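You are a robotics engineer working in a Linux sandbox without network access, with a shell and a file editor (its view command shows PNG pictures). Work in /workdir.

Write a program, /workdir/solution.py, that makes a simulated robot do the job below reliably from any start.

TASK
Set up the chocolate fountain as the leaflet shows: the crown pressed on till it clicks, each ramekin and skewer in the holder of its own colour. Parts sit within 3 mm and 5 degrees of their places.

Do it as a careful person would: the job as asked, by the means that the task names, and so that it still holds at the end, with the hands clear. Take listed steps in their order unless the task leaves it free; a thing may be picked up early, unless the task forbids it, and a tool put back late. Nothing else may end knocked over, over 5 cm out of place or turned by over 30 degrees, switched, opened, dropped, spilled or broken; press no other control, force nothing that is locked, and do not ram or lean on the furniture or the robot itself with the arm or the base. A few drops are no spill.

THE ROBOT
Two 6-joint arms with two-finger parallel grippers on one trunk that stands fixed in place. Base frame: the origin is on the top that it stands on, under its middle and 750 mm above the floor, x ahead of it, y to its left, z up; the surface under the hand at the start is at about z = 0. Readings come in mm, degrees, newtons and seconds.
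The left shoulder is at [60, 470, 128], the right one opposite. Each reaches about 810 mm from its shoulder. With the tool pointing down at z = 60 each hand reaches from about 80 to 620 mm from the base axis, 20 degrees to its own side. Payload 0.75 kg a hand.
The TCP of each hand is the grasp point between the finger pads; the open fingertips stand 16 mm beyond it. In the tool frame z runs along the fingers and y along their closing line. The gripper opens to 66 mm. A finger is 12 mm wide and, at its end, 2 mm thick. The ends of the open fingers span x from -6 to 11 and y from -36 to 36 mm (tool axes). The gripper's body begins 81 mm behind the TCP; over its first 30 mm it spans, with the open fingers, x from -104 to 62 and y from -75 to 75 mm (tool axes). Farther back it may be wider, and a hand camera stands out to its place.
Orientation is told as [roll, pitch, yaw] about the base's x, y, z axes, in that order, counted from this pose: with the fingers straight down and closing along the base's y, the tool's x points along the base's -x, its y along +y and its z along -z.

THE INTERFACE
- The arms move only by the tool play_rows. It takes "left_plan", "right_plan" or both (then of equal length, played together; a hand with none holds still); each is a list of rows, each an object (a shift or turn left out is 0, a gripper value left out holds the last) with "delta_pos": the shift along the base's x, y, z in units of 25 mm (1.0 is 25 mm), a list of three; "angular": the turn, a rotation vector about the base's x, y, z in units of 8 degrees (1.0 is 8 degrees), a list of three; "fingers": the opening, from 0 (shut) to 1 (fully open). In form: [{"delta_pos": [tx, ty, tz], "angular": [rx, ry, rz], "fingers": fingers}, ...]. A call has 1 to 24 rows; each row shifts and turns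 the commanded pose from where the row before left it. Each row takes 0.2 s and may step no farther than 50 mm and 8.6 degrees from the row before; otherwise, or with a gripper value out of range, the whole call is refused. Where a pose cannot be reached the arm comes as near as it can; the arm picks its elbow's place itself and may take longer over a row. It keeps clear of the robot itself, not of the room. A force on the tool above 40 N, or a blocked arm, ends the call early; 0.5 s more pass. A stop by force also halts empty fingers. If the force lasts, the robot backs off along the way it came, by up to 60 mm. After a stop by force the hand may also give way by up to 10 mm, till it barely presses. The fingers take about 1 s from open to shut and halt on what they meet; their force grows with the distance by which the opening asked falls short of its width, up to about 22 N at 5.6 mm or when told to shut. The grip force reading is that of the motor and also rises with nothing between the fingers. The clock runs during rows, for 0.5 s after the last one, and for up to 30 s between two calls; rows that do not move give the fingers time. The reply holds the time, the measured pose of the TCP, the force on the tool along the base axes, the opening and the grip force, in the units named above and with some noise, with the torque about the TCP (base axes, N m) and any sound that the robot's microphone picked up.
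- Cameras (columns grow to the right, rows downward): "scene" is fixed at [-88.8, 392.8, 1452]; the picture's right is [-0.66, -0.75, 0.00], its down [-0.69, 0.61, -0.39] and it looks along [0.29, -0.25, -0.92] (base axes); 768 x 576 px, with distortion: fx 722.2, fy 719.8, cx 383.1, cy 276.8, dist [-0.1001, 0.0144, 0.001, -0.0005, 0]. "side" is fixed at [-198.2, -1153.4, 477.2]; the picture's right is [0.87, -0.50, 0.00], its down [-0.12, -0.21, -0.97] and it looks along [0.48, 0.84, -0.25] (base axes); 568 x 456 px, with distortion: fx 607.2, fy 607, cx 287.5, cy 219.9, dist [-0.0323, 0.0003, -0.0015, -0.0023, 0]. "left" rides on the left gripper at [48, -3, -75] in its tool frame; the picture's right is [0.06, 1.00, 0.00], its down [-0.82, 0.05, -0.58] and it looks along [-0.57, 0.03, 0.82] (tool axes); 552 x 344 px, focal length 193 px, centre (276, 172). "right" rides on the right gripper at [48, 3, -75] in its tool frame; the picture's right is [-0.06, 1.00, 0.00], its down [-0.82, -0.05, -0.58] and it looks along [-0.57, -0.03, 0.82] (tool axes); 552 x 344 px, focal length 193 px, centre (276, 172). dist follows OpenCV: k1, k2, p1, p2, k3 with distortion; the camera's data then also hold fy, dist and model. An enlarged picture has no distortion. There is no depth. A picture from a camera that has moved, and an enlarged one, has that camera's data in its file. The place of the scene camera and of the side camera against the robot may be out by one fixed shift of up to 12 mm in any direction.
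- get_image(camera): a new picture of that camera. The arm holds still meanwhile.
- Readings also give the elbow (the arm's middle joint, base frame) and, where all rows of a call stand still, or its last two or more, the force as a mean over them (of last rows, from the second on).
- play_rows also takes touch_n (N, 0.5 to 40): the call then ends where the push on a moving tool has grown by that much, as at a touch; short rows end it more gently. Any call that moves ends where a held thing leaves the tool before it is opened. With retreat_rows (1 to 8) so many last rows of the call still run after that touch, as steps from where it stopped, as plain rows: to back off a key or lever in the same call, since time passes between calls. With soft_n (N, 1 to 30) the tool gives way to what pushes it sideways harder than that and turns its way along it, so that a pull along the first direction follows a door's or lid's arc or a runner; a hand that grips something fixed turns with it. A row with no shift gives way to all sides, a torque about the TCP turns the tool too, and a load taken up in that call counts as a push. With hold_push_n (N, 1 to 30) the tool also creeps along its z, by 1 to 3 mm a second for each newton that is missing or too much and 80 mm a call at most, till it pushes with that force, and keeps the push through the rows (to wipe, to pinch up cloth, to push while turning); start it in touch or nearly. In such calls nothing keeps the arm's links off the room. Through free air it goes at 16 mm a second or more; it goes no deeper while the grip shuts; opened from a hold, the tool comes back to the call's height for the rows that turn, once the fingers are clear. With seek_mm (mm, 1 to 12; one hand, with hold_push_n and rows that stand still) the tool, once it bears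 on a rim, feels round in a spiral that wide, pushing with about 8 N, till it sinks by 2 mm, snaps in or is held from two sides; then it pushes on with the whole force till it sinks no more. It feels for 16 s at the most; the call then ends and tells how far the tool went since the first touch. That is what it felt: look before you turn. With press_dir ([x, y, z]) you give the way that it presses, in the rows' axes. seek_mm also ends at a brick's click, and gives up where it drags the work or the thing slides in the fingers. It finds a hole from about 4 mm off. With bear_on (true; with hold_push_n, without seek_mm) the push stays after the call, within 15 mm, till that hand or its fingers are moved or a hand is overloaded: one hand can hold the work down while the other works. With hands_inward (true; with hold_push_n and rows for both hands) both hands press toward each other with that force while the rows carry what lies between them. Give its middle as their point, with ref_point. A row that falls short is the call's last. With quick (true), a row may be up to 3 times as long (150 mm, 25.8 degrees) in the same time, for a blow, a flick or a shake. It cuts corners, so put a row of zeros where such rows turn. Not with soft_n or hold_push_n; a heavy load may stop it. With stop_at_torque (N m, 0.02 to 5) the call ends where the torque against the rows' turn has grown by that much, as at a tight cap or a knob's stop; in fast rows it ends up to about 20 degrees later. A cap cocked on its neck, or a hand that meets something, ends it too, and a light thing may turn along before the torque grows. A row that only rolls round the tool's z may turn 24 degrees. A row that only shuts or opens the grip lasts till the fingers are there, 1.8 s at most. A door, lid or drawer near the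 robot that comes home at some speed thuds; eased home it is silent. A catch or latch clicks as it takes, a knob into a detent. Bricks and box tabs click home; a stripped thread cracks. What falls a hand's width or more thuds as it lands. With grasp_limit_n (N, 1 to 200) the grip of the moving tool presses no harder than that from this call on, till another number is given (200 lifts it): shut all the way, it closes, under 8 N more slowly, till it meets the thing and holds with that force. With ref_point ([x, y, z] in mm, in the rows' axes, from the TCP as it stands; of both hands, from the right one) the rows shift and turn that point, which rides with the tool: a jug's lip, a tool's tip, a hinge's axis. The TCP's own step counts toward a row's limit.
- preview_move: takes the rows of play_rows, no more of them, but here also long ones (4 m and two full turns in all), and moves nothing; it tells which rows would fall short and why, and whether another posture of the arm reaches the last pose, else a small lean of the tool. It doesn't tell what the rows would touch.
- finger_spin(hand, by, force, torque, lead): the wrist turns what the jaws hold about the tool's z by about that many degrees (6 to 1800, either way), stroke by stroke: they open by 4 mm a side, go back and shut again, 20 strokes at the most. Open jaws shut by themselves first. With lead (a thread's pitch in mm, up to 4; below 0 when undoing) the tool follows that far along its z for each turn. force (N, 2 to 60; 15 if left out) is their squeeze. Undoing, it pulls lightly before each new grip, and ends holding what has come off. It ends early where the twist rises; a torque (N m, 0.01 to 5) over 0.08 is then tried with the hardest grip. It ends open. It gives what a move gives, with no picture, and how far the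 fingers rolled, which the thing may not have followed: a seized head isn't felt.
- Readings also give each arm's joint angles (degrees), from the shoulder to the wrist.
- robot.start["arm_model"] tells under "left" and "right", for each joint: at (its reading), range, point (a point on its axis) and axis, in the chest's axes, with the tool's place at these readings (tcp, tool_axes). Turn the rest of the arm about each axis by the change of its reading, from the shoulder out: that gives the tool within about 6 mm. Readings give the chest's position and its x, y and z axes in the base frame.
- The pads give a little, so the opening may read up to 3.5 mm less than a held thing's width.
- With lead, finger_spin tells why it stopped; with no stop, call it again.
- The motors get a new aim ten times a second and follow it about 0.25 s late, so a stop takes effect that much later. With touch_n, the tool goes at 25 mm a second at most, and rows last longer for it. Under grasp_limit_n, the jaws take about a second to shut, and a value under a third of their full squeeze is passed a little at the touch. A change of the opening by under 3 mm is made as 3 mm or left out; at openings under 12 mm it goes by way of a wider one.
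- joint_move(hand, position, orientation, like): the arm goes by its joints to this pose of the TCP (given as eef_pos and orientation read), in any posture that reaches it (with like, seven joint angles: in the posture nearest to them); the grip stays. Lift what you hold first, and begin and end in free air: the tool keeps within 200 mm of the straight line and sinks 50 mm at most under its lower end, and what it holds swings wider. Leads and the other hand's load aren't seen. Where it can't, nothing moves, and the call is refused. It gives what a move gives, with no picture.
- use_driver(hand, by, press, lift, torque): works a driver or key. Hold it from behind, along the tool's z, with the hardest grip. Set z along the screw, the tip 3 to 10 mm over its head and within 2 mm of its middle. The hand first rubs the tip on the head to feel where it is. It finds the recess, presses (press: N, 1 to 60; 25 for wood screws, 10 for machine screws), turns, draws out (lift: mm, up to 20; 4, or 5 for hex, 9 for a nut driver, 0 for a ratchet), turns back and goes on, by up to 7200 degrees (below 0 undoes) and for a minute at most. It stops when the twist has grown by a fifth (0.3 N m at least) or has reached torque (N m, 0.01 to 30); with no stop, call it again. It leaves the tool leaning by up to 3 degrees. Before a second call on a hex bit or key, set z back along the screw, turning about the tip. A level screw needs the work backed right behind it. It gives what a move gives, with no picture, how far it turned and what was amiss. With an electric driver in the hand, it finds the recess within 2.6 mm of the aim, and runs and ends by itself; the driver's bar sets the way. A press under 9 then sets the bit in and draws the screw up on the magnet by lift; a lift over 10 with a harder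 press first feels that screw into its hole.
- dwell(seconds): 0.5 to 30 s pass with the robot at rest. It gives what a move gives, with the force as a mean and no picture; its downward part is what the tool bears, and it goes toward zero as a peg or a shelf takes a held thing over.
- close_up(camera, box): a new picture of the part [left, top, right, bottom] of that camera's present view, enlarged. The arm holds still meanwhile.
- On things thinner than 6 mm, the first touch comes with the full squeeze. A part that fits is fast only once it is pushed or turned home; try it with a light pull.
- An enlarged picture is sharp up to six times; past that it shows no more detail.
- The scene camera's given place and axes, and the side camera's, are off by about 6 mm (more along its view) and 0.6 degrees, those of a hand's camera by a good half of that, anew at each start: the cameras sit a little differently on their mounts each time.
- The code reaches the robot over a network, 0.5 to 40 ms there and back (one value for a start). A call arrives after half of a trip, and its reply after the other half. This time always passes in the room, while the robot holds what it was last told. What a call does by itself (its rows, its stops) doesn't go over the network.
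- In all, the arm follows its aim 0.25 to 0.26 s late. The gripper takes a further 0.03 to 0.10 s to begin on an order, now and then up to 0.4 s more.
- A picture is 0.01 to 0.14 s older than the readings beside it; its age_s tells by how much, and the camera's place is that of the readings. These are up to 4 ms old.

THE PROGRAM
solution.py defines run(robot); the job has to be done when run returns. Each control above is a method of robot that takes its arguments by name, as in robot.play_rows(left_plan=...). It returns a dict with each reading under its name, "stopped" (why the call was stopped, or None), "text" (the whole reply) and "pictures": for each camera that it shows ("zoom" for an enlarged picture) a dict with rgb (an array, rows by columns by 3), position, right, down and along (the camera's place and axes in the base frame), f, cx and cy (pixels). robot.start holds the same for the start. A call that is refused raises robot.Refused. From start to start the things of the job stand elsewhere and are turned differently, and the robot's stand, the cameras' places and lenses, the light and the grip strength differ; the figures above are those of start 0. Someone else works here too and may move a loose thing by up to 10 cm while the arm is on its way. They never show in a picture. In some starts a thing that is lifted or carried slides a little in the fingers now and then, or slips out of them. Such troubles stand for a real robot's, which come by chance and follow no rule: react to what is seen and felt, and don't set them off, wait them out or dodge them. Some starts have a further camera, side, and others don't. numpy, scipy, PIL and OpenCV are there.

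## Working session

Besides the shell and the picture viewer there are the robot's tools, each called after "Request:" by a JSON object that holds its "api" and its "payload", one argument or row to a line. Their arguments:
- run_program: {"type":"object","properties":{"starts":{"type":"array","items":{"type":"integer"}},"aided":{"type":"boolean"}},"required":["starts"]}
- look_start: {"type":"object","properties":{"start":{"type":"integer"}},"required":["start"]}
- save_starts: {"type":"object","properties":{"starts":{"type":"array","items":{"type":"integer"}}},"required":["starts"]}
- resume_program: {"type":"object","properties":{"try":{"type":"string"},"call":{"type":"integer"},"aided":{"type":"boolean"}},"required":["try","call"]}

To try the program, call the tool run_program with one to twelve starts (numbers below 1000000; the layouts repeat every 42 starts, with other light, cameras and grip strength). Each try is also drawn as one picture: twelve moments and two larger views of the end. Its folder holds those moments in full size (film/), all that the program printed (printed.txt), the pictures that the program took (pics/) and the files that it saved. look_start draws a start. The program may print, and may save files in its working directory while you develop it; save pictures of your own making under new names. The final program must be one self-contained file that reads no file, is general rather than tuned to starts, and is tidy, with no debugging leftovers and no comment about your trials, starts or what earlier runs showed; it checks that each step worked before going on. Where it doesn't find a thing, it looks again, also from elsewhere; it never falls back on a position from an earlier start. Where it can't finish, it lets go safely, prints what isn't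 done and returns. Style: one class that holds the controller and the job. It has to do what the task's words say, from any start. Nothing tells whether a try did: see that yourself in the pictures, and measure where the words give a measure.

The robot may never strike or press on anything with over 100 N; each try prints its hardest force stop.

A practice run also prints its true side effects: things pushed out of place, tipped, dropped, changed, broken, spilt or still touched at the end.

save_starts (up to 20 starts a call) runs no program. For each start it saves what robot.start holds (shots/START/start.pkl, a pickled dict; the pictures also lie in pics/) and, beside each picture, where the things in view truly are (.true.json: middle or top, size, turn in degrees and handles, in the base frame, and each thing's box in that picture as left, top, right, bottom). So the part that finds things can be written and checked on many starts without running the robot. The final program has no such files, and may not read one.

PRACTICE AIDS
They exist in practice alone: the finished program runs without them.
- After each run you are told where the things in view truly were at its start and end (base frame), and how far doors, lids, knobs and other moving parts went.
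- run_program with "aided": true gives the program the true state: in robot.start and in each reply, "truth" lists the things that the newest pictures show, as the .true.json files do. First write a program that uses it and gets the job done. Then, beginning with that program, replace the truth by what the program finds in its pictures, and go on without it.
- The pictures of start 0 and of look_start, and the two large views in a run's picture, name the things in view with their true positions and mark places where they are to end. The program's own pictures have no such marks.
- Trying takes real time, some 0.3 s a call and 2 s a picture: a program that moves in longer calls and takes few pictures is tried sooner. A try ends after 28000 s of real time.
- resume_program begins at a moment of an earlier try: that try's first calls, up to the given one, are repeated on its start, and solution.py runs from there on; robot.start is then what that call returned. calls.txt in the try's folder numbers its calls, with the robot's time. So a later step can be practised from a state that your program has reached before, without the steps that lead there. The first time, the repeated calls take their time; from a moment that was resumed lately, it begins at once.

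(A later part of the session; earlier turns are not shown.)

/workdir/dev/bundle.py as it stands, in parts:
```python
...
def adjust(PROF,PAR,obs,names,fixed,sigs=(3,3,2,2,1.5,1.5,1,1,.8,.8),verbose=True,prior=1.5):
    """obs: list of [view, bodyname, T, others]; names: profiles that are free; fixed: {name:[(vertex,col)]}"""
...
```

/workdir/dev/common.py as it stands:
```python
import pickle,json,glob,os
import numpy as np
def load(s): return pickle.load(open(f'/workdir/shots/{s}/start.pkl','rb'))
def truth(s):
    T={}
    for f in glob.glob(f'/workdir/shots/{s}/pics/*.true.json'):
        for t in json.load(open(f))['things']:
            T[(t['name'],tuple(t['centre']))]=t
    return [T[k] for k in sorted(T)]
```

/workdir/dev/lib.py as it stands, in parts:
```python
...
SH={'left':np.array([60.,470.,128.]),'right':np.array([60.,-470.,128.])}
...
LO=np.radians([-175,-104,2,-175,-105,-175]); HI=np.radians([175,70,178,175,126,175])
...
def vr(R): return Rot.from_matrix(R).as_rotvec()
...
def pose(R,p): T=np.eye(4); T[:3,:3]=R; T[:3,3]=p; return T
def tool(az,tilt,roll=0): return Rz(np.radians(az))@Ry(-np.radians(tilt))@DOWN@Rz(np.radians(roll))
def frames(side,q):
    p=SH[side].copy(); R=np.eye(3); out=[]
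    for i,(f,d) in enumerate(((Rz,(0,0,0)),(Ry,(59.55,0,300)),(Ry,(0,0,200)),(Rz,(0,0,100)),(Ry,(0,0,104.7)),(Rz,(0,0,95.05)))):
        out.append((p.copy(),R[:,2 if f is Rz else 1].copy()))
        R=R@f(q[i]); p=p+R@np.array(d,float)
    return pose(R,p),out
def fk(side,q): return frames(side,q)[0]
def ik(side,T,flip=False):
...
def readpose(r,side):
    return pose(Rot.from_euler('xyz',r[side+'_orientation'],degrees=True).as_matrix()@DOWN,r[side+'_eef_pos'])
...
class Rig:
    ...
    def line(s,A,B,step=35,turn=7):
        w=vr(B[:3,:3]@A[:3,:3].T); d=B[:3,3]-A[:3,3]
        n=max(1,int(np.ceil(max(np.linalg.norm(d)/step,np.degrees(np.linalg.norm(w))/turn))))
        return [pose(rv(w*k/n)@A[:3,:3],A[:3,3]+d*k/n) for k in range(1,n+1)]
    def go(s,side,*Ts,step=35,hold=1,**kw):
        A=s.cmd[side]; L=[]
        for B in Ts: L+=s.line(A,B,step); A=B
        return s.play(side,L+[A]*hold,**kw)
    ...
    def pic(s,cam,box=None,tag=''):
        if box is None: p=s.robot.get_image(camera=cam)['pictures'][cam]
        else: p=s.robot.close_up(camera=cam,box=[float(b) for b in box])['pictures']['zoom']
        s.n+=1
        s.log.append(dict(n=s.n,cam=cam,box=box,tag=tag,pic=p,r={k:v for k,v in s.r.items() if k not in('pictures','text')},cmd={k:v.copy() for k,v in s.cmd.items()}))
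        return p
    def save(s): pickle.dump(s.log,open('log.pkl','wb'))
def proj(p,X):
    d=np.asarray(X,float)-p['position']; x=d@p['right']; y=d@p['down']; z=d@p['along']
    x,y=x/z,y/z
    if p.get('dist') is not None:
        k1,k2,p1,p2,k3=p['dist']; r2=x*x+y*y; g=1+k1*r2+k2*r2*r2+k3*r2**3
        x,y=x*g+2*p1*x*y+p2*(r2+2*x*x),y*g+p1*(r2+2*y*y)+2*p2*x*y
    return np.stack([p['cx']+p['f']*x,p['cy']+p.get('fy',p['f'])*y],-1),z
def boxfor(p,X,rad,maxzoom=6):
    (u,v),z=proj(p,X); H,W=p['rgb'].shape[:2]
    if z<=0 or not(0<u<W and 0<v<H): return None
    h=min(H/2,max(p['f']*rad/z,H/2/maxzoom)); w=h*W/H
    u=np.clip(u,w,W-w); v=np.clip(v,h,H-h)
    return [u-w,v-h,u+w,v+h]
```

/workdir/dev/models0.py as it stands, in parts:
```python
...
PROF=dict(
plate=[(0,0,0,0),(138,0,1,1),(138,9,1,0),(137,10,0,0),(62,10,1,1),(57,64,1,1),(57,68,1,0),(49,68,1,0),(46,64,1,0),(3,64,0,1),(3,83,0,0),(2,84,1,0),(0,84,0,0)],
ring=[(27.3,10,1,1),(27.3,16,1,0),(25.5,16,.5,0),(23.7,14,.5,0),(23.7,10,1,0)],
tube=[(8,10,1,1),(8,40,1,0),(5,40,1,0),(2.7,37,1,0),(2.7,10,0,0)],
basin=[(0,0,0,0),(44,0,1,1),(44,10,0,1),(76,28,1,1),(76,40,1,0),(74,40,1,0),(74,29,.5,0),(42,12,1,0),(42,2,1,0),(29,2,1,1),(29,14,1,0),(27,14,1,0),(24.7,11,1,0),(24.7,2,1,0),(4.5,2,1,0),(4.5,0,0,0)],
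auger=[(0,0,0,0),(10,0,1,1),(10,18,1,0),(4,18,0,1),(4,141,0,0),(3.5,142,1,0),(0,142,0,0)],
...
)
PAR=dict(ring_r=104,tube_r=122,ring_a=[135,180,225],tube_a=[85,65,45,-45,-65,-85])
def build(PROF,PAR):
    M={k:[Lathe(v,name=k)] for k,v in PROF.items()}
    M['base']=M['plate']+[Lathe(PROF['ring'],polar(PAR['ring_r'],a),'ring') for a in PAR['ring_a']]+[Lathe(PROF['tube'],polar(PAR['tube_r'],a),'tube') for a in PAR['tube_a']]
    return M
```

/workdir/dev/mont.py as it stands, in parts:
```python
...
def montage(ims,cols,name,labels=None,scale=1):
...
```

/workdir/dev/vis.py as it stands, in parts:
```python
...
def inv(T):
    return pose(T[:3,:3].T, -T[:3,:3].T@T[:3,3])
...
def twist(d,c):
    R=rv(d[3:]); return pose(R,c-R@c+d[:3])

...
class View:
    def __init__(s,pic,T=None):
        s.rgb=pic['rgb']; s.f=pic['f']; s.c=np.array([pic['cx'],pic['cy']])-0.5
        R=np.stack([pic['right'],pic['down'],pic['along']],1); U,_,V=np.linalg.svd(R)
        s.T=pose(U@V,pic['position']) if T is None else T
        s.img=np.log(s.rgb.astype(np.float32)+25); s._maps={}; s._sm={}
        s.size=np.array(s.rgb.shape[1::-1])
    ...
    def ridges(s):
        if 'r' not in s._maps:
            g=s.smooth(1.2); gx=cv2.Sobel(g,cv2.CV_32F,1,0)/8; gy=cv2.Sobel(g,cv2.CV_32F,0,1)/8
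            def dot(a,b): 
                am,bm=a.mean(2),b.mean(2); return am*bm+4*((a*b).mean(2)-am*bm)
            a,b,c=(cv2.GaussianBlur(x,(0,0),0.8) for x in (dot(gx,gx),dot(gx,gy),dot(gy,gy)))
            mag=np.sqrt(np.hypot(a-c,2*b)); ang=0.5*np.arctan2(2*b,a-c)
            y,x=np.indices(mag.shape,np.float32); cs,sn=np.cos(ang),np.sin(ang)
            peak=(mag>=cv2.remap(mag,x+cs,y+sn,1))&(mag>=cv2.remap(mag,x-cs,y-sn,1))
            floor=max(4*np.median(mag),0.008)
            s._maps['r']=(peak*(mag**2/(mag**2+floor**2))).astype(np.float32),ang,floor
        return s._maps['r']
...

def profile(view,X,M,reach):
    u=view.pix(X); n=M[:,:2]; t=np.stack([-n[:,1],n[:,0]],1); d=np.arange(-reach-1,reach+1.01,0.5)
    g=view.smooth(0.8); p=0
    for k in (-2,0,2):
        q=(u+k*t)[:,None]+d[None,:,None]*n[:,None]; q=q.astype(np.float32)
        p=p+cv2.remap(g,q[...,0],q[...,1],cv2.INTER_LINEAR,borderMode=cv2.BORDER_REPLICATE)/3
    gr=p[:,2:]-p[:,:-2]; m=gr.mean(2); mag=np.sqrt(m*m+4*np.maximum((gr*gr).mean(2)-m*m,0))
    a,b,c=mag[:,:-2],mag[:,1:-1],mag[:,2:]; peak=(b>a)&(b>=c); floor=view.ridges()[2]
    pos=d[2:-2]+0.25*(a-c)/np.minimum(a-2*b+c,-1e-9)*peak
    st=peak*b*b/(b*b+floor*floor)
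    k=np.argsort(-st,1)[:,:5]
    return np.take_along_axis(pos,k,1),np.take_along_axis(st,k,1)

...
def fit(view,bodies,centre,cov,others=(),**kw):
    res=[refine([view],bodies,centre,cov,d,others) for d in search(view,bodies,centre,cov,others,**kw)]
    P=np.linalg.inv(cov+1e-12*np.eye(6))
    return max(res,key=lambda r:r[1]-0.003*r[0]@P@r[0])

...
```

View /workdir/dev/a.png

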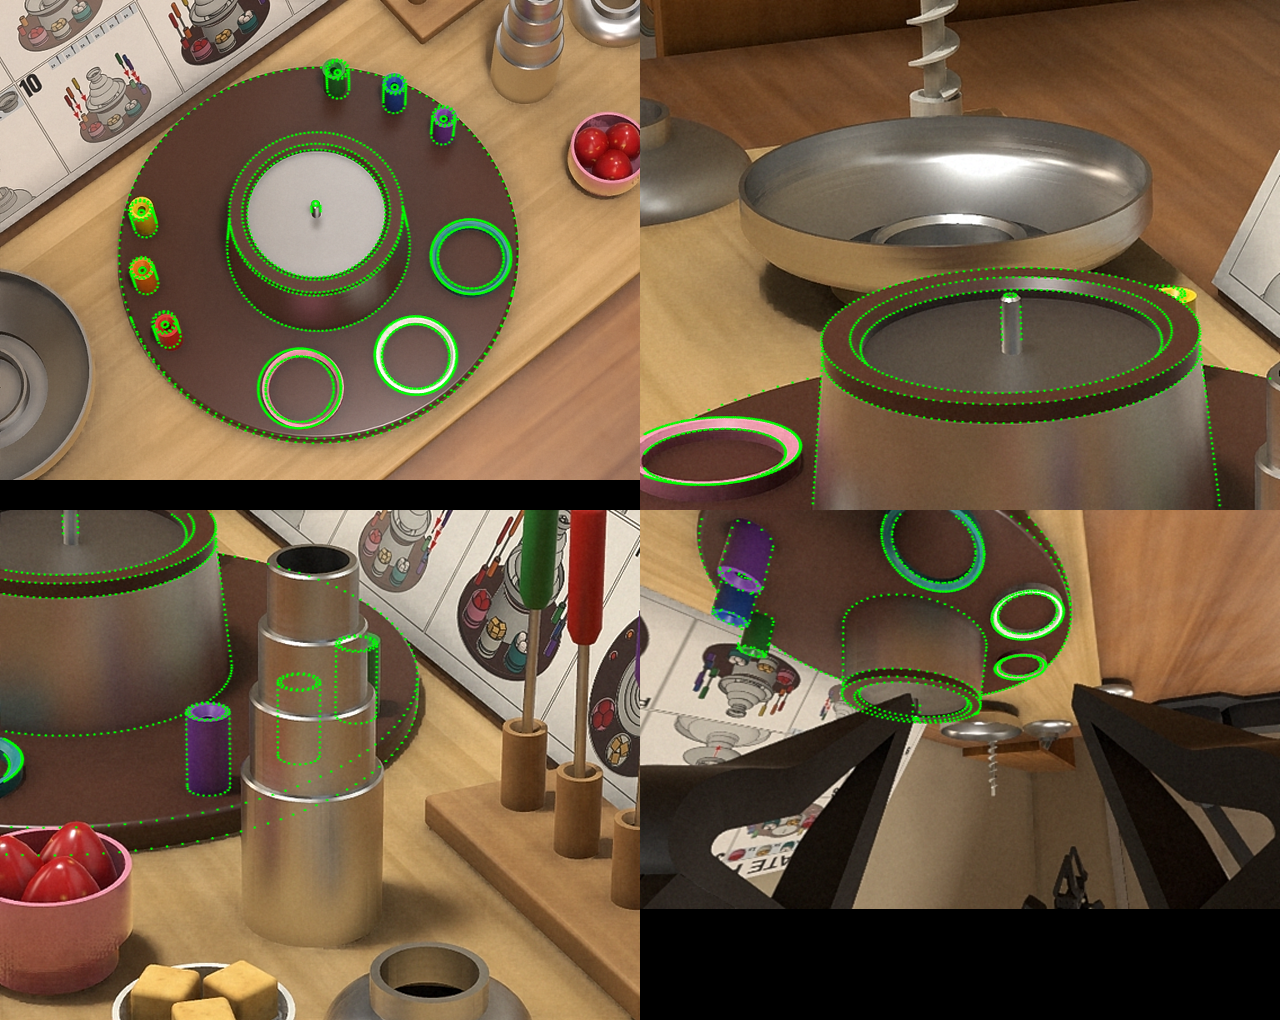

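```bash
cd /workdir; cat > solution.py <<'EOF'
import sys; sys.path.insert(0,'/workdir/dev')
from lib import *
CAM={'left':np.array([48,-3,-75.]),'right':np.array([48,3,-75.])}
def run(robot):
    g=Rig(robot); rng=np.random.default_rng(int(abs(robot.start['pictures']['scene']['position'][0])*10))
    T={t['name']:np.array(t['centre']) for t in robot.start['truth']}
    B=T['fountain base']; g.log.append(dict(truth=robot.start['truth'],cam='',tag='truth'))
    park={'left':pose(tool(20,0),[300,560,320]),'right':pose(tool(-20,0),[300,-560,320])}
    for s in park:
        A=g.cmd[s].copy(); A[2,3]=320; g.go(s,A,park[s])
    p=g.pic('scene'); g.pic('scene',boxfor(p,B,165),'base')
    for s in park:
        n=0
        while n<16:
            pos=np.array([rng.uniform(150,B[0]+20),B[1]+rng.uniform(-30,280)*(1 if s=='left' else -1),rng.uniform(200,330)])
            az=np.degrees(np.arctan2(*(pos-SH[s])[1::-1]))
            X=pose(tool(az+rng.uniform(-30,30),rng.uniform(-10,55),rng.uniform(-60,60)),pos); q=ik(s,X)
            if q is None or (q<LO+.15).any() or (q>HI-.15).any() or q[2]<.45 or q[4]<.3: continue
            c=X[:3,:3].T@(B-pos)-CAM[s]; z=c@[-.57,0,.82]; u=c[1]/z*193; v=c@[-.82,0,-.57]/z*193
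            if z<0 or abs(u)>170 or not -110<v<-25: continue
            path=g.line(g.cmd[s],X); Q=[ik(s,a) for a in path]
            if any(a is None or a[4]<.2 or a[4]>HI[4]-.05 for a in Q): continue
            g.go(s,X,hold=3); n+=1
            p=g.pic(s); g.pic(s,boxfor(p,B-[0,0,20],165),'base')
            if n in (3,9):
                for d in ((15,0,0),(-15,0,0),(0,15,0),(0,-15,0),(0,0,15),(0,0,-15)):
                    Y=X.copy(); Y[:3,3]+=d; g.go(s,Y,Y,X,hold=3); g.pic(s,boxfor(p,B-[0,0,20],165),'base')
        A=g.cmd[s].copy(); A[2,3]=320; g.go(s,A,park[s])
    g.save()
EOF
```

```text
(no output)
```

Request:
{"api": "run_program", "payload": {
  "starts": [8,11,20],
  "aided": true
}}

```text
start 8: the program ran to its end; ended at 137 s after 150 calls; force stops 0; side effects: none; picture: runs/007_start8/film.png
truly, at the start (base frame, mm): fountain base middle [347.0, 71.0, 54.0], turned -90.0 degrees; fountain basin middle [406.0, 308.0, 32.0], turned -90.0 degrees; auger middle [447.0, 443.0, 95.0], turned -90.0 degrees; fountain tower middle [360.0, -129.0, 77.0], turned -90.0 degrees; large tier middle [303.0, 480.0, 27.0], turned -111.0 degrees; medium tier middle [217.0, 287.0, 25.0], turned -4.0 degrees; small tier middle [360.0, -217.0, 24.0], turned -90.0 degrees; strawberry ramekin middle [268.0, -124.0, 34.0], turned -90.0 degrees; sponge ramekin middle [216.0, -199.0, 34.0], turned -167.0 degrees; marshmallow ramekin middle [195.0, -325.0, 34.0], turned -67.0 degrees; dipping skewer middle [455.0, -143.0, 88.0], turned -90.0 degrees; dipping skewer middle [452.0, -302.0, 88.0], turned -90.0 degrees; dipping skewer middle [452.0, -224.0, 88.0], turned -90.0 degrees; dipping skewer middle [455.0, -108.0, 88.0], turned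 -90.0 degrees; dipping skewer middle [456.0, -262.0, 88.0], turned -90.0 degrees; dipping skewer middle [455.0, -186.0, 88.0], turned -90.0 degrees
truly, at the end (base frame, mm): fountain base middle [347.0, 71.0, 54.0], turned -90.0 degrees; fountain basin middle [406.0, 308.0, 32.0], turned -90.0 degrees; auger middle [447.0, 443.0, 95.0], turned -90.0 degrees; fountain tower middle [360.0, -129.0, 77.0], turned -90.0 degrees; large tier middle [303.0, 480.0, 27.0], turned -111.0 degrees; medium tier middle [217.0, 287.0, 25.0], turned -4.0 degrees; small tier middle [360.0, -217.0, 24.0], turned -90.0 degrees; strawberry ramekin middle [268.0, -124.0, 34.0], turned -90.0 degrees; sponge ramekin middle [216.0, -199.0, 34.0], turned -167.0 degrees; marshmallow ramekin middle [195.0, -325.0, 34.0], turned -67.0 degrees; dipping skewer middle [455.0, -143.0, 88.0], turned -90.0 degrees; dipping skewer middle [452.0, -302.0, 88.0], turned -90.0 degrees; dipping skewer middle [452.0, -224.0, 88.0], turned -90.0 degrees; dipping skewer middle [455.0, -108.0, 88.0], turned -90.0 degrees; dipping skewer middle [456.0, -262.0, 88.0], turned -90.0 degrees; dipping skewer middle [455.0, -186.0, 88.0], turned -90.0 degrees

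start 11: the program ran to its end; ended at 134 s after 150 calls; force stops 0; side effects: none; picture: runs/007_start11/film.png
truly, at the start (base frame, mm): fountain base middle [347.0, -29.0, 54.0], turned -90.0 degrees; fountain basin middle [406.0, 208.0, 32.0], turned -90.0 degrees; auger middle [447.0, 343.0, 95.0], turned -90.0 degrees; fountain tower middle [360.0, -229.0, 77.0], turned -90.0 degrees; large tier middle [309.0, 372.0, 27.0], turned -76.0 degrees; medium tier middle [255.0, 183.0, 25.0], turned -90.0 degrees; small tier middle [360.0, -317.0, 24.0], turned -90.0 degrees; strawberry ramekin middle [195.0, -237.0, 34.0], turned -98.0 degrees; sponge ramekin middle [268.0, -312.0, 34.0], turned -90.0 degrees; marshmallow ramekin middle [231.0, -418.0, 34.0], turned -25.0 degrees; dipping skewer middle [455.0, -243.0, 88.0], turned -90.0 degrees; dipping skewer middle [452.0, -402.0, 88.0], turned -90.0 degrees; dipping skewer middle [452.0, -324.0, 88.0], turned -90.0 degrees; dipping skewer middle [455.0, -208.0, 88.0], turned -90.0 degrees; dipping skewer middle [456.0, -361.0, 88.0], turned -90.0 degrees; dipping skewer middle [455.0, -286.0, 88.0], turned -90.0 degrees
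truly, at the end (base frame, mm): fountain base middle [347.0, -29.0, 54.0], turned -90.0 degrees; fountain basin middle [406.0, 208.0, 32.0], turned -90.0 degrees; auger middle [447.0, 343.0, 95.0], turned -90.0 degrees; fountain tower middle [360.0, -229.0, 77.0], turned -90.0 degrees; large tier middle [309.0, 372.0, 27.0], turned -76.0 degrees; medium tier middle [255.0, 183.0, 25.0], turned -90.0 degrees; small tier middle [360.0, -317.0, 24.0], turned -90.0 degrees; strawberry ramekin middle [195.0, -237.0, 34.0], turned -98.0 degrees; sponge ramekin middle [268.0, -312.0, 34.0], turned -90.0 degrees; marshmallow ramekin middle [231.0, -418.0, 34.0], turned -25.0 degrees; dipping skewer middle [455.0, -243.0, 88.0], turned -90.0 degrees; dipping skewer middle [452.0, -402.0, 88.0], turned -90.0 degrees; dipping skewer middle [452.0, -324.0, 88.0], turned -90.0 degrees; dipping skewer middle [455.0, -208.0, 88.0], turned -90.0 degrees; dipping skewer middle [456.0, -361.0, 88.0], turned -90.0 degrees; dipping skewer middle [455.0, -286.0, 88.0], turned -90.0 degrees

start 20: the program ran to its end; ended at 145 s after 150 calls; force stops 0; side effects: none; picture: runs/007_start20/film.png
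truly, at the start (base frame, mm): fountain base middle [347.0, 71.0, 54.0], turned -90.0 degrees; fountain basin middle [406.0, 308.0, 32.0], turned -90.0 degrees; auger middle [447.0, 443.0, 95.0], turned -90.0 degrees; fountain tower middle [360.0, -129.0, 77.0], turned -90.0 degrees; large tier middle [307.0, 426.0, 27.0], turned -90.0 degrees; medium tier middle [198.0, 284.0, 25.0], turned -152.0 degrees; small tier middle [302.0, -311.0, 24.0], turned -151.0 degrees; strawberry ramekin middle [226.0, -136.0, 34.0], turned 17.0 degrees; sponge ramekin middle [268.0, -212.0, 34.0], turned -90.0 degrees; marshmallow ramekin middle [203.0, -312.0, 34.0], turned -107.0 degrees; dipping skewer middle [455.0, -143.0, 88.0], turned -90.0 degrees; dipping skewer middle [452.0, -302.0, 88.0], turned -90.0 degrees; dipping skewer middle [452.0, -224.0, 88.0], turned -90.0 degrees; dipping skewer middle [455.0, -108.0, 88.0], turned -90.0 degrees; dipping skewer middle [456.0, -262.0, 88.0], turned -90.0 degrees; dipping skewer middle [455.0, -186.0, 88.0], turned -90.0 degrees
truly, at the end (base frame, mm): fountain base middle [347.0, 71.0, 54.0], turned -90.0 degrees; fountain basin middle [406.0, 308.0, 32.0], turned -90.0 degrees; auger middle [447.0, 443.0, 95.0], turned -90.0 degrees; fountain tower middle [360.0, -129.0, 77.0], turned -90.0 degrees; large tier middle [307.0, 426.0, 27.0], turned -90.0 degrees; medium tier middle [198.0, 284.0, 25.0], turned -152.0 degrees; small tier middle [302.0, -311.0, 24.0], turned -151.0 degrees; strawberry ramekin middle [226.0, -136.0, 34.0], turned 17.0 degrees; sponge ramekin middle [268.0, -212.0, 34.0], turned -90.0 degrees; marshmallow ramekin middle [203.0, -312.0, 34.0], turned -107.0 degrees; dipping skewer middle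 [455.0, -143.0, 88.0], turned -90.0 degrees; dipping skewer middle [452.0, -302.0, 88.0], turned -90.0 degrees; dipping skewer middle [452.0, -224.0, 88.0], turned -90.0 degrees; dipping skewer middle [455.0, -108.0, 88.0], turned -90.0 degrees; dipping skewer middle [456.0, -262.0, 88.0], turned -90.0 degrees; dipping skewer middle [455.0, -186.0, 88.0], turned -90.0 degrees
```

```bash
cd /workdir; ls -l --time-style=full-iso runs/*/log.pkl runs/*/solution.py; df -h . | tail -1
```

```text
-rw-r--r-- 1 agent agent      660 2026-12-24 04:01:29.922764905 +0000 runs/004_start5/solution.py
-rw-r--r-- 1 agent agent     1659 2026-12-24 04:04:11.837235005 +0000 runs/005_start5/solution.py
-rw-r--r-- 1 agent agent 49201161 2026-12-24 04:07:05.555871919 +0000 runs/006_start4/log.pkl
-rw-r--r-- 1 agent agent     1740 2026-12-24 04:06:19.597987927 +0000 runs/006_start4/solution.py
-rw-r--r-- 1 agent agent 53063208 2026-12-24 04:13:23.339887854 +0000 runs/007_start11/log.pkl
-rw-r--r-- 1 agent agent     1767 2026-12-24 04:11:45.699039552 +0000 runs/007_start11/solution.py
-rw-r--r-- 1 agent agent 53063208 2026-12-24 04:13:27.419888026 +0000 runs/007_start20/log.pkl
-rw-r--r-- 1 agent agent     1767 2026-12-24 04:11:44.515880096 +0000 runs/007_start20/solution.py
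-rw-r--r-- 1 agent agent 53063274 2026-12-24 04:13:24.307887895 +0000 runs/007_start8/log.pkl
-rw-r--r-- 1 agent agent     1767 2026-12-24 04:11:46.147418693 +0000 runs/007_start8/solution.py
/dev/vda        252G  2.0G   80G   3% /
```

```bash
cd /workdir/dev; python3 - <<'EOF'
import re
s=open('vis.py').read()
s=s.replace("s.img=np.log(s.rgb.astype(np.float32)+25); s._maps={}; s._sm={}","s.img=s.rgb.astype(np.float32); s.level=cv2.GaussianBlur(s.img.mean(2),(0,0),6)+25; s._maps={}; s._sm={}")
s=s.replace("mag=np.sqrt(np.hypot(a-c,2*b)); ang","mag=np.sqrt(np.hypot(a-c,2*b))/s.level; ang")
s=s.replace("mag=np.sqrt(m*m+4*np.maximum((gr*gr).mean(2)-m*m,0))","mag=np.sqrt(m*m+4*np.maximum((gr*gr).mean(2)-m*m,0))/s_level(view,u)[:,None]")
s=s.replace("def profile(","def s_level(view,u): return view.level[u[:,1].astype(int),u[:,0].astype(int)]\ndef profile(")
open('vis.py','w').write(s)
s=open('models0.py').read()
s=re.sub(r"plate=.*\n","plate=[(0,0,0,0),(138,0,1,1),(138,10.5,.5,0),(136,12,0,0),(63,12,1,1),(57,66,1,1),(57,72,1,0),(48.5,72,1,0),(45.6,69,0,0),(45.6,68,1,0),(3,68,0,1),(3,83,0,0),(2,84,1,0),(0,84,0,0)],\n",s)
s=re.sub(r"\nring=.*\n","\nring=[(27,12,1,1),(27,18,1,0),(25.5,18,0,0),(23.3,15,.5,0),(23.3,12,1,0)],\n",s)
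s=re.sub(r"\ntube=.*\n","\ntube=[(7.8,12,1,1),(7.8,42,1,0),(5.5,42,.5,0),(2.6,38,1,0),(2.6,12,0,0)],\n",s)
s=s.replace("ring_r=104,tube_r=122","ring_r=105.6,tube_r=121")
open('models0.py','w').write(s)
EOF
cat > t3.py <<'EOF'
from bundle import *
import sys
M=build(PROF,PAR); allobs=[]
for st in (8,11,20):
    L=pickle.load(open(f'../runs/007_start{st}/log.pkl','rb'))
    b=[t for t in L[0]['truth'] if t['name']=='fountain base'][0]['centre']
    B=pose(np.eye(3),[b[0],b[1],12]); out=[]
    for l in L:
        if l['tag']!='base': continue
        v=View(l['pic']); hand=l['cam']!='scene'
        c=v.T[:3,3]; cov=np.diag(([5]*3+[0.05]*3) if hand else ([8]*3+[0.008]*3))**2
        d,sc,C,n=fit(v,[(M['base'],B)],c,cov,spreads=(10,6,3,2))
        print(st,l['cam'],d[:3],np.degrees(d[3:]),'%.2f'%sc,n) if st==8 and l['cam']=='left' else 0
        v._maps={'r':(0,0,v.ridges()[2])}
        out.append((l,v,twist(d,c)@B,sc))
    allobs.append((B,out))
obs=[[v,'base',T,()] for B,out in allobs for l,v,T,sc in out]
P,Q=adjust(PROF,PAR,obs,['plate','ring','tube'],{'plate':[(1,0),(1,1)]},sigs=(1.5,1,1,.8,.8,.7))
k=0;res=[]
for B,out in allobs:
    r=[]
    for l,v,T,sc in out:
        r.append(dict(cam=l['cam'],read=v.T,true=B@inv(obs[k][2])@v.T,r=l['r'],cmd=l['cmd'],sc=sc)); k+=1
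    res.append(r)
pickle.dump(res,open('calib.pkl','wb'))
EOF
time python3 t3.py
```

```text
8 left [-4.02  1.92  2.9 ] [-1.41 -0.05 -3.49] 0.52 747
8 left [-3.57  1.65  3.08] [-1.4   0.01 -3.44] 0.52 747
8 left [-3.36  2.89  0.68] [-0.39 -0.38 -3.55] 0.55 762
8 left [-3.52  2.68  0.39] [-0.35 -0.46 -3.52] 0.55 758
8 left [-3.6   2.75  0.39] [-0.34 -0.41 -3.56] 0.55 761
8 left [-3.52  2.58  0.54] [-0.33 -0.47 -3.51] 0.54 751
8 left [-3.12  2.63  0.65] [-0.36 -0.37 -3.56] 0.54 762
8 left [-3.35  2.49  0.3 ] [-0.33 -0.41 -3.5 ] 0.54 762
8 left [-3.35  2.89  0.48] [-0.37 -0.38 -3.53] 0.54 764
8 left [-4.1   2.56 -2.08] [ 1.45 -0.91 -2.88] 0.55 697
8 left [-6.7  -0.94  0.77] [ 0.41 -0.54 -3.61] 0.58 789
8 left [ 0.47  3.42 -1.37] [ 1.   -0.69 -3.44] 0.56 612
8 left [-4.29  0.19 -0.51] [-0.08 -1.55 -2.52] 0.57 633
8 left [-2.49  2.68  0.56] [-0.79 -1.07 -3.02] 0.44 767
8 left [-2.47  3.12 -1.95] [ 0.52 -1.96 -3.15] 0.61 345
8 left [-3.38  2.46 -2.08] [ 0.5  -1.98 -2.86] 0.60 341
8 left [-2.79  2.86 -1.79] [ 0.51 -1.91 -3.03] 0.60 341
8 left [-3.17  2.3  -2.07] [ 0.52 -2.   -2.94] 0.60 341
8 left [-2.88  2.87 -1.85] [ 0.54 -1.92 -3.02] 0.61 343
8 left [-3.2   2.31 -2.07] [ 0.6  -2.07 -2.92] 0.61 342
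8 left [-2.74  2.67 -1.84] [ 0.52 -1.96 -3.1 ] 0.60 338
8 left [-5.7   0.77 -1.11] [ 0.84 -0.58 -3.33] 0.58 740
8 left [-0.39  4.45  1.02] [-0.75 -0.35 -3.9 ] 0.54 509
8 left [-2.51  3.18 -1.12] [ 1.   -0.77 -3.64] 0.58 300
8 left [-1.07 -0.65 -1.49] [-1.46 -0.9  -2.47] 0.41 502
8 left [-2.27  2.71  0.4 ] [-0.3  -0.82 -3.34] 0.55 626
8 left [-5.41 -2.63  1.41] [-0.23  0.45 -3.63] 0.50 636
8 left [-1.16  3.44  0.67] [-0.25 -0.75 -3.32] 0.57 555
scores [0.36 0.54 0.55 0.59 0.59 0.59 0.59 0.59 0.59 0.59 0.61 0.64 0.61 0.61 0.49 0.66 0.66 0.66 0.66 0.66 0.66 0.65 0.65 0.6  0.64 0.48 0.58 0.59 0.61 0.55 0.64
 0.58 0.57 0.58 0.58 0.57 0.58 0.58 0.6  0.69 0.65 0.65 0.6  0.63 0.64 0.63 0.64 0.63 0.63 0.63 0.61 0.57 0.61 0.67 0.66 0.63 0.63 0.67 0.61 0.73 0.69 0.69
 0.7  0.69 0.69 0.69 0.69 0.67 0.67 0.65 0.68 0.64 0.67 0.67 0.67 0.67 0.68 0.67 0.67 0.67 0.68 0.63 0.67 0.67 0.64 0.62 0.63 0.64 0.55 0.54 0.55 0.54 0.54
 0.54 0.54 0.63 0.62 0.65 0.72 0.6  0.7  0.7  0.7  0.7  0.7  0.7  0.7  0.64 0.71 0.71 0.77 0.68 0.65 0.69 0.65 0.65 0.54 0.57 0.55 0.57 0.55 0.57 0.55 0.57
 0.66 0.65 0.68 0.66 0.56 0.54 0.53 0.54 0.53 0.53 0.53 0.53 0.66 0.66 0.59 0.58 0.71 0.63 0.72 0.53 0.66 0.66 0.66 0.66 0.66 0.66 0.66 0.65 0.54 0.71 0.68
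 0.71 0.67 0.62 0.63 0.62 0.62 0.63 0.62 0.62 0.69 0.73 0.6  0.6  0.6  0.6  0.62]
plate (0.0,0.0) (138.0,0.0) (138.0,11.3) (136.0?,11.6) (63.1,11.6) (57.4,66.5) (57.4,72.2) (48.6,72.2) (45.7,69.0?) (45.7,66.4) (2.8,66.4) (2.8,83.0?) (1.6,82.3) (0.0,82.3)
ring (27.3,11.2) (27.3,16.9) (25.5?,16.9) (22.8,14.4) (22.8,14.2)
tube (7.9,12.9) (7.9,42.7) (6.3,42.7) (2.3,38.4) (2.3,12.0?)
105.30467399258123 120.89631095437805
real	1m23.492s
user	1m46.639s
sys	0m2.210s
```

```bash
cd /workdir/dev; cat > t4.py <<'EOF'
from lib import *; from vis import inv,twist
from scipy.optimize import least_squares
res=pickle.load(open('calib.pkl','rb'))
def mount(side):
    r=[x for x in res[0] if x['cam']==side]
    Ms=[inv(readpose(x['r'],side))@x['read'] for x in r]
    return pose(Rot.from_matrix([m[:3,:3] for m in Ms]).mean().as_matrix(),np.mean([m[:3,3] for m in Ms],0)), np.std([m[:3,3] for m in Ms],0)
for side in SH:
    for k in range(3):
        r=[x for x in res[k] if x['cam']==side]; Ms=[inv(readpose(x['r'],side))@x['read'] for x in r]
        print(side,k,np.mean([m[:3,3] for m in Ms],0),np.round(Rot.from_matrix([m[:3,:3] for m in Ms]).mean().as_matrix().T.ravel(),4).tolist())
def grav(side,q):
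    T,F=frames(side,q); P=[F[1][0],F[2][0],F[3][0],F[4][0],F[5][0]]
    masses=[(0.8,0.5*(P[0]+P[1]),1),(0.35,0.5*(P[1]+P[2]),2),(0.4,0.5*(P[2]+P[3]),3),(0.1,0.5*(P[3]+P[4]),4),(0.7,T[:3,3]-95*T[:3,2]-10*T[:3,0],5)]
    return np.array([sum(np.cross(c-F[j][0],[0,0,-9.81*m])@F[j][1] for m,c,l in masses if l>=j) for j in range(6)])/1000
for k in range(3):
  for side in SH:
    Mt=mount(side)[0]; r=[x for x in res[k] if x['cam']==side and x['sc']>0.47]
    Q=[ik(side,x['read']@inv(Mt)) for x in r]; G=[grav(side,q) for q in Q]
    def resid(p,mode):
        out=[]
        for x,q,g in zip(r,Q,G):
            dq=np.radians(p[:6]+(p[12:18]*g if mode>0 else 0)+(p[18:24]*np.tanh(g/0.05) if mode>1 else 0))
            C=fk(side,q+dq)@Mt@twist(np.r_[p[6:9],np.radians(p[9:12])],np.zeros(3))
            if mode>2: C=twist(np.r_[p[24:27],np.radians(p[27:30])],SH[side])@C
            out.append(np.r_[(C[:3,3]-x['true'][:3,3])/0.5,np.degrees(vr(C[:3,:3]@x['true'][:3,:3].T))/0.15])
        return np.r_[np.ravel(out),p/np.r_[[2]*6,[3]*3,[.4]*3,[2]*6,[.5]*6,[3]*3,[.5]*3]]
    for mode in (0,1,2,3):
        s=least_squares(resid,np.zeros(30),args=(mode,),loss='soft_l1'); e=s.fun[:-30].reshape(-1,6)*np.r_[[.5]*3,[.15]*3]
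        print(k,side,mode,'rms',np.sqrt((e**2).mean(0)),*(['off',s.x[:6],'mnt',s.x[6:12],'c',s.x[12:18]] if mode in(1,) else ['b',s.x[18:24]] if mode==2 else [s.x[24:]] if mode==3 else []))
EOF
python3 t4.py
```

```text
left 0 [ 47.78  -3.8  -73.87] [0.0598, 0.9982, 0.0002, -0.8167, 0.049, -0.575, -0.574, 0.0342, 0.8181]
left 1 [ 47.71  -3.62 -74.11] [0.0595, 0.9982, -0.0002, -0.8172, 0.0486, -0.5743, -0.5733, 0.0343, 0.8186]
left 2 [ 48.7   -1.8  -74.22] [0.0605, 0.9982, -0.0004, -0.8172, 0.0493, -0.5742, -0.5732, 0.0351, 0.8187]
right 0 [ 47.91   2.4  -74.35] [-0.06, 0.9982, 0.0001, -0.8169, -0.049, -0.5747, -0.5737, -0.0346, 0.8183]
right 1 [ 49.3    2.65 -73.65] [-0.06, 0.9982, -0.0006, -0.8162, -0.0494, -0.5756, -0.5746, -0.0341, 0.8177]
right 2 [ 47.72   3.1  -74.07] [-0.0591, 0.9983, -0.0008, -0.8162, -0.0488, -0.5758, -0.5748, -0.0334, 0.8176]
0 left 0 rms [0.8  1.   0.54 0.13 0.11 0.24]
0 left 1 rms [0.81 0.97 0.51 0.13 0.11 0.21] off [-0.2   0.08  0.96  0.32  0.87 -3.39] mnt [ 0.    2.07  3.59 -0.37  0.34  0.1 ] c [-0.    0.02 -0.28  0.12  0.88  1.  ]
0 left 2 rms [0.81 0.97 0.51 0.12 0.1  0.22] b [ 0.    0.01  0.05  0.08 -0.01  0.24]
0 left 3 rms [0.68 0.82 0.44 0.08 0.09 0.22] [ 1.75  0.75 -0.11 -0.37 -0.34 -0.01]
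0 right 0 rms [2.8  1.36 1.23 0.19 0.18 0.61]
0 right 1 rms [2.84 1.32 1.02 0.16 0.2  0.6 ] off [ 0.14 -1.05  1.24  0.67 -0.62 -4.13] mnt [-1.44 -4.67  7.03 -0.12  0.27  0.1 ] c [-0.    0.04 -0.28  0.56  1.1   2.22]
0 right 2 rms [2.82 1.3  1.01 0.17 0.2  0.59] b [-0.   -0.06  0.07  0.02  0.05  0.81]
0 right 3 rms [1.77 0.76 0.47 0.18 0.23 0.58] [ 4.55 -7.18  7.37  2.57 -0.51  0.07]
1 left 0 rms [2.34 1.73 1.15 0.12 0.14 0.39]
1 left 1 rms [2.52 1.61 0.9  0.1  0.18 0.39] off [ 0.41 -1.54  1.63 -1.89 -1.11 -2.03] mnt [-0.91 -5.69  0.51 -0.23 -0.25 -0.23] c [ 0.    0.05 -0.3   0.18  1.11 -0.37]
1 left 2 rms [2.48 1.54 0.87 0.1  0.21 0.42] b [-0.   -0.08  0.07 -0.17 -0.06 -0.15]
1 left 3 rms [1.12 0.99 0.32 0.11 0.16 0.32] [ 3.05 10.1   4.41 -0.49  0.03 -0.03]
1 right 0 rms [1.79 1.82 0.6  0.18 0.1  0.41]
1 right 1 rms [1.77 1.81 0.48 0.12 0.14 0.38] off [ 0.61  0.16  0.94 -1.62 -0.26 -3.09] mnt [ 3.69  3.26 -1.78 -0.39  0.38  0.07] c [ 0.    0.01 -0.4   0.8   1.2   0.87]
1 right 2 rms [1.75 1.83 0.47 0.11 0.14 0.38] b [0.   0.01 0.05 0.1  0.2  0.25]
1 right 3 rms [1.14 1.35 0.42 0.11 0.17 0.36] [-0.55 -4.36  0.75  1.43 -0.74  0.05]
2 left 0 rms [1.37 1.73 1.01 0.11 0.11 0.37]
2 left 1 rms [1.66 1.33 0.81 0.11 0.12 0.37] off [ 0.48 -1.43  1.43 -1.85 -0.85  2.9 ] mnt [ 5.06 -1.56  0.25 -0.34  0.1   0.11] c [-0.    0.07 -0.18 -0.36  0.93  1.24]
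2 left 2 rms [1.7  1.27 0.74 0.14 0.13 0.34] b [-0.    0.18  0.07  0.14 -0.13  0.52]
2 left 3 rms [1.29 1.24 0.65 0.11 0.1  0.34] [ 2.86  4.12  1.42 -0.13 -0.   -0.01]
2 right 0 rms [2.96 2.49 1.34 0.2  0.24 0.41]
2 right 1 rms [2.95 2.47 1.36 0.19 0.29 0.36] off [-0.04  0.27  5.96  0.03  0.32 -1.66] mnt [-0.22  1.13 -7.3  -0.09  0.43  0.16] c [-0.   -0.03 -1.59 -0.11  2.24 -4.97]
2 right 2 rms [2.88 2.57 1.35 0.18 0.33 0.35] b [ 0.    0.02  0.12 -0.15  0.22 -0.45]
2 right 3 rms [1.13 0.81 0.31 0.08 0.17 0.32] [ 6.24 -3.65 -2.15  1.13  0.26  0.04]
```

```bash
cd /workdir/dev; cat > t5.py <<'EOF'
exec(open('t4.py').read().split("for side in SH:\n    for k")[0]); exec("def grav"+open('t4.py').read().split("def grav")[1].split("for k in range(3)")[0])
BASE=[(347,71,40),(347,-29,40),(347,71,40)]
def fk2(side,q,dl):
    p=SH[side]+dl[0]; R=np.eye(3)
    for i,(f,d) in enumerate(((Rz,(0,0,0)),(Ry,(59.55,0,300)),(Ry,(0,0,200)),(Rz,(0,0,100)),(Ry,(0,0,104.7)),(Rz,(0,0,95.05)))):
        R=R@f(q[i]); p=p+R@(np.array(d,float)+dl[i+1])
    return pose(R,p)
for k in range(3):
  for side in SH:
    Mt=mount(side)[0]; r=[x for x in res[k] if x['cam']==side]; B=np.array(BASE[k],float)
    Q=[ik(side,x['read']@inv(Mt)) for x in r]; G=[grav(side,q) for q in Q]
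    def resid(p,mode):
        out=[]
        for x,q,g in zip(r,Q,G):
            dq=np.radians(p[:6]+p[12:18]*g); dl=np.zeros((7,3))
            if mode>0: dl[0]=p[18:21]
            if mode>1: dl[1:6]=p[21:36].reshape(5,3)
            C=fk2(side,q+dq,dl)@Mt@twist(np.r_[p[6:9],np.radians(p[9:12])],np.zeros(3))
            E=C@inv(x['true'])
            out.append(np.r_[(E[:3,:3]@B+E[:3,3]-B)/0.4,np.degrees(vr(E[:3,:3]))/[.12,.12,.5]])
        return np.r_[np.ravel(out),p/np.r_[[2]*6,[3]*3,[.4]*3,[1]*6,[3]*3,[2]*15]]
    for mode in (0,1,2):
        s=least_squares(resid,np.zeros(36),args=(mode,),loss='soft_l1'); e=s.fun[:-36].reshape(-1,6)*np.r_[[.4]*3,[.12,.12,.5]]
        print(k,side,mode,'rms',np.sqrt((e**2).mean(0)),*(['off',s.x[:6],'mnt',s.x[6:12],'c',s.x[12:18]] if mode==0 else [s.x[18:21]] if mode==1 else [s.x[18:].round(1)]))
        if mode==0 and k==0 and side=='right':
            for x,ee,q in zip(r,e,Q): print('   %.2f'%x['sc'],ee,np.degrees(q).round())
EOF
python3 t5.py
```

```text
0 left 0 rms [0.53 0.48 0.41 0.14 0.15 0.35] off [ 0.15  0.38 -0.42  0.38  1.02 -3.34] mnt [-0.53  1.18  1.47 -0.2   0.3   0.1 ] c [-0.    0.01 -0.    0.2   0.17  0.38]
0 left 1 rms [0.31 0.47 0.4  0.17 0.12 0.25] [1.4  3.02 2.28]
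0 left 2 rms [0.19 0.2  0.32 0.12 0.13 0.29] [ 0.3  5.2  1.5  0.8  0.   0.6  0.4  0.   2.2  0.3  0.   0.8  0.6 -0.3  0.8 -1.2 -0.3  1.1]
0 right 0 rms [0.67 0.36 0.52 0.17 0.2  0.63] off [ 0.04 -1.14  0.96  0.78 -0.84 -3.94] mnt [-0.5  -3.03  5.86 -0.07  0.09 -0.02] c [-0.    0.05 -0.09  0.36  0.31 -0.04]
   0.50 [-0.11  0.95  0.01 -0.26 -0.32 -0.72] [ 44.   6.  66.  -1. 105.  22.]
   0.60 [ 1.21  1.17 -0.81  0.27  0.03 -0.06] [ 67. -22. 110.  -6.  49.  15.]
   0.55 [-0.34  0.01  0.55 -0.26 -0.22 -0.78] [49.  1. 97.  1. 62.  8.]
   0.54 [-0.26 -0.16  0.52 -0.27 -0.22 -0.83] [49.  3. 96.  2. 62.  8.]
   0.54 [-0.41  0.14  0.52 -0.26 -0.2  -0.81] [49.  1. 96.  1. 62.  8.]
   0.54 [-0.26  0.    0.56 -0.25 -0.22 -0.85] [49.  3. 96.  1. 62.  8.]
   0.54 [-0.26 -0.05  0.57 -0.23 -0.2  -0.82] [49.  1. 97.  1. 62.  8.]
   0.54 [-0.43  0.12  0.28 -0.2  -0.18 -0.81] [49.  1. 96.  1. 62.  8.]
   0.54 [-0.48 -0.11  0.53 -0.27 -0.22 -0.8 ] [49.  2. 97.  1. 61.  8.]
   0.55 [ 0.91 -0.04 -0.27 -0.11 -0.32 -0.64] [65.  9. 75. -5. 84. 52.]
   0.64 [ 0.26  0.25 -0.09 -0.03 -0.13 -0.75] [ 58.  -5. 108.   5.  45. -13.]
   0.60 [ 1.45  0.35 -1.46  0.25  0.01 -0.14] [ 72. -12. 100.   7.  52.  22.]
   0.60 [ 1.3   0.17 -0.81  0.22  0.08 -0.02] [ 76.  -0.  89. -21.  64.  29.]
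   0.59 [ 1.71  0.03 -0.12 -0.02  0.1  -0.89] [ 63.  15.  68.  -1. 102. -74.]
   0.60 [-0.37 -0.03  0.28  0.01  0.26  0.63] [58. 26. 58.  1. 75. 27.]
   0.61 [-0.14 -0.16  0.11  0.07  0.18  0.75] [58. 28. 57.  2. 75. 27.]
   0.61 [-0.19 -0.28  0.17  0.03  0.21  0.62] [58. 26. 58.  1. 75. 27.]
   0.61 [-0.26  0.03  0.09  0.05  0.19  0.72] [58. 27. 58.  1. 75. 27.]
   0.60 [-0.3  -0.19  0.16 -0.01  0.29  0.68] [58. 26. 58.  2. 75. 27.]
   0.60 [-0.22 -0.37  0.31  0.02  0.22  0.68] [58. 26. 58.  2. 75. 27.]
   0.60 [-0.11 -0.33  0.07  0.02  0.27  0.66] [58. 26. 59.  2. 74. 27.]
   0.58 [-0.16  0.32 -0.21 -0.06  0.17  0.22] [62.  9. 66. -4. 82. 33.]
   0.53 [ 0.43 -0.16 -0.12  0.09  0.06 -0.37] [ 72.  37.  43. -13.  80.  81.]
   0.56 [ 0.91 -0.24 -1.32 -0.04  0.01 -0.27] [71. 10. 66.  2. 76. 49.]
   0.63 [ 0.48 -0.   -0.21 -0.29 -0.17 -0.64] [57. 22. 53.  4. 96.  2.]
   0.64 [ 0.22  0.37 -0.21  0.14  0.21  0.33] [ 62.  27.  49.  -4.  87. -10.]
   0.60 [ 0.04  0.47 -0.39  0.01 -0.33 -0.42] [55.  4. 91.  3. 55. 29.]
   0.61 [ 0.89  0.31 -0.13 -0.11  0.03 -0.16] [ 66.  35.  27.  -0. 114.  30.]
0 right 1 rms [0.34 0.41 0.46 0.19 0.18 0.61] [-0.04 -3.96 -1.6 ]
0 right 2 rms [0.18 0.18 0.25 0.17 0.19 0.6 ] [-0.  -5.6 -1.7 -2.3  0.7 -0.7  0.2  0.7  2.  -0.   0.7  1.3 -1.1 -0.2  1.3 -1.4 -0.2  1.9]
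1 left 0 rms [0.36 0.99 0.4  0.1  0.17 0.44] off [ 0.31 -1.37  1.5  -1.76 -1.05 -2.27] mnt [-1.33 -5.11 -0.33 -0.33 -0.24 -0.23] c [-0.    0.05 -0.27  0.29  0.76 -0.26]
1 left 1 rms [0.35 0.36 0.31 0.1  0.12 0.36] [-1.02  7.03 -3.28]
1 left 2 rms [0.27 0.24 0.34 0.09 0.1  0.35] [-0.3  7.1 -1.8 -0.1  0.2 -0.7  0.6  0.2  2.1 -0.2  0.2 -0.  -0.   0.1 -0.   1.4  0.1  0.7]
1 right 0 rms [0.4  0.43 0.21 0.15 0.12 0.44] off [ 0.88 -0.39  0.58 -1.77 -0.53 -2.78] mnt [ 2.27  5.29 -1.41 -0.18  0.44  0.1 ] c [-0.    0.03 -0.12  0.04  0.57 -0.35]
1 right 1 rms [0.24 0.4  0.24 0.12 0.11 0.43] [-2.11 -1.68 -0.  ]
1 right 2 rms [0.19 0.24 0.1  0.12 0.11 0.42] [-2.  -2.6  0.7 -0.9  0.4  0.3  0.2  0.4  1.4  1.2  0.4  1.  -0.3 -0.1  1.  -0.  -0.1 -0.4]
2 left 0 rms [0.54 0.6  0.55 0.1  0.11 0.42] off [ 0.45 -1.08  0.88 -1.81 -0.76  2.71] mnt [ 4.68 -1.24 -0.79 -0.49  0.14  0.13] c [ 0.    0.04 -0.05 -0.1   0.19 -0.09]
2 left 1 rms [0.27 0.31 0.42 0.11 0.09 0.36] [-0.28  4.21 -0.34]
2 left 2 rms [0.21 0.16 0.45 0.1  0.09 0.35] [-1.3  4.4 -0.4 -0.7  0.3 -0.2  0.2  0.3  1.8  0.5  0.3  1.  -0.5  0.3  1.   1.   0.3  0.6]
2 right 0 rms [0.26 0.55 0.48 0.09 0.15 0.91] off [-0.26 -0.92  0.79  0.21  0.67 -1.33] mnt [ 4.14  0.35 -3.38  0.13  0.06 -0.06] c [ 0.    0.04 -0.12 -0.1   0.36  0.65]
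2 right 1 rms [0.24 0.5  0.49 0.08 0.14 0.37] [ 7.13 -4.71 -2.52]
2 right 2 rms [0.19 0.25 0.35 0.07 0.12 0.39] [ 5.  -5.6 -1.  -1.2 -0.2 -0.5 -0.  -0.2  1.4  0.  -0.2  1.2  0.1 -0.7  1.2  0.1 -0.7 -0.6]
```

```bash
cd /workdir/dev; cat > t6.py <<'EOF'
from common import *; from lib import proj; from mont import *
ims=[]
for s in range(42):
    d=load(s); p=d['pictures']['scene']; D={t['name']:t for t in truth(s)}; b=np.array(D['fountain basin']['centre'])-[59,237,0]
    y,x=np.meshgrid(b[1]-250-np.arange(0,260,1.3),b[0]+190-np.arange(0,330,1.3))
    u=proj(p,np.stack([x,y,0*x+15],-1))[0].astype(np.float32)
    ims.append(cv2.remap(p['rgb'],u[...,0],u[...,1],cv2.INTER_CUBIC))
montage(ims,9,'a.png',[str(i) for i in range(42)],0.9)
EOF
python3 t6.py
```

```text
(no output)
```

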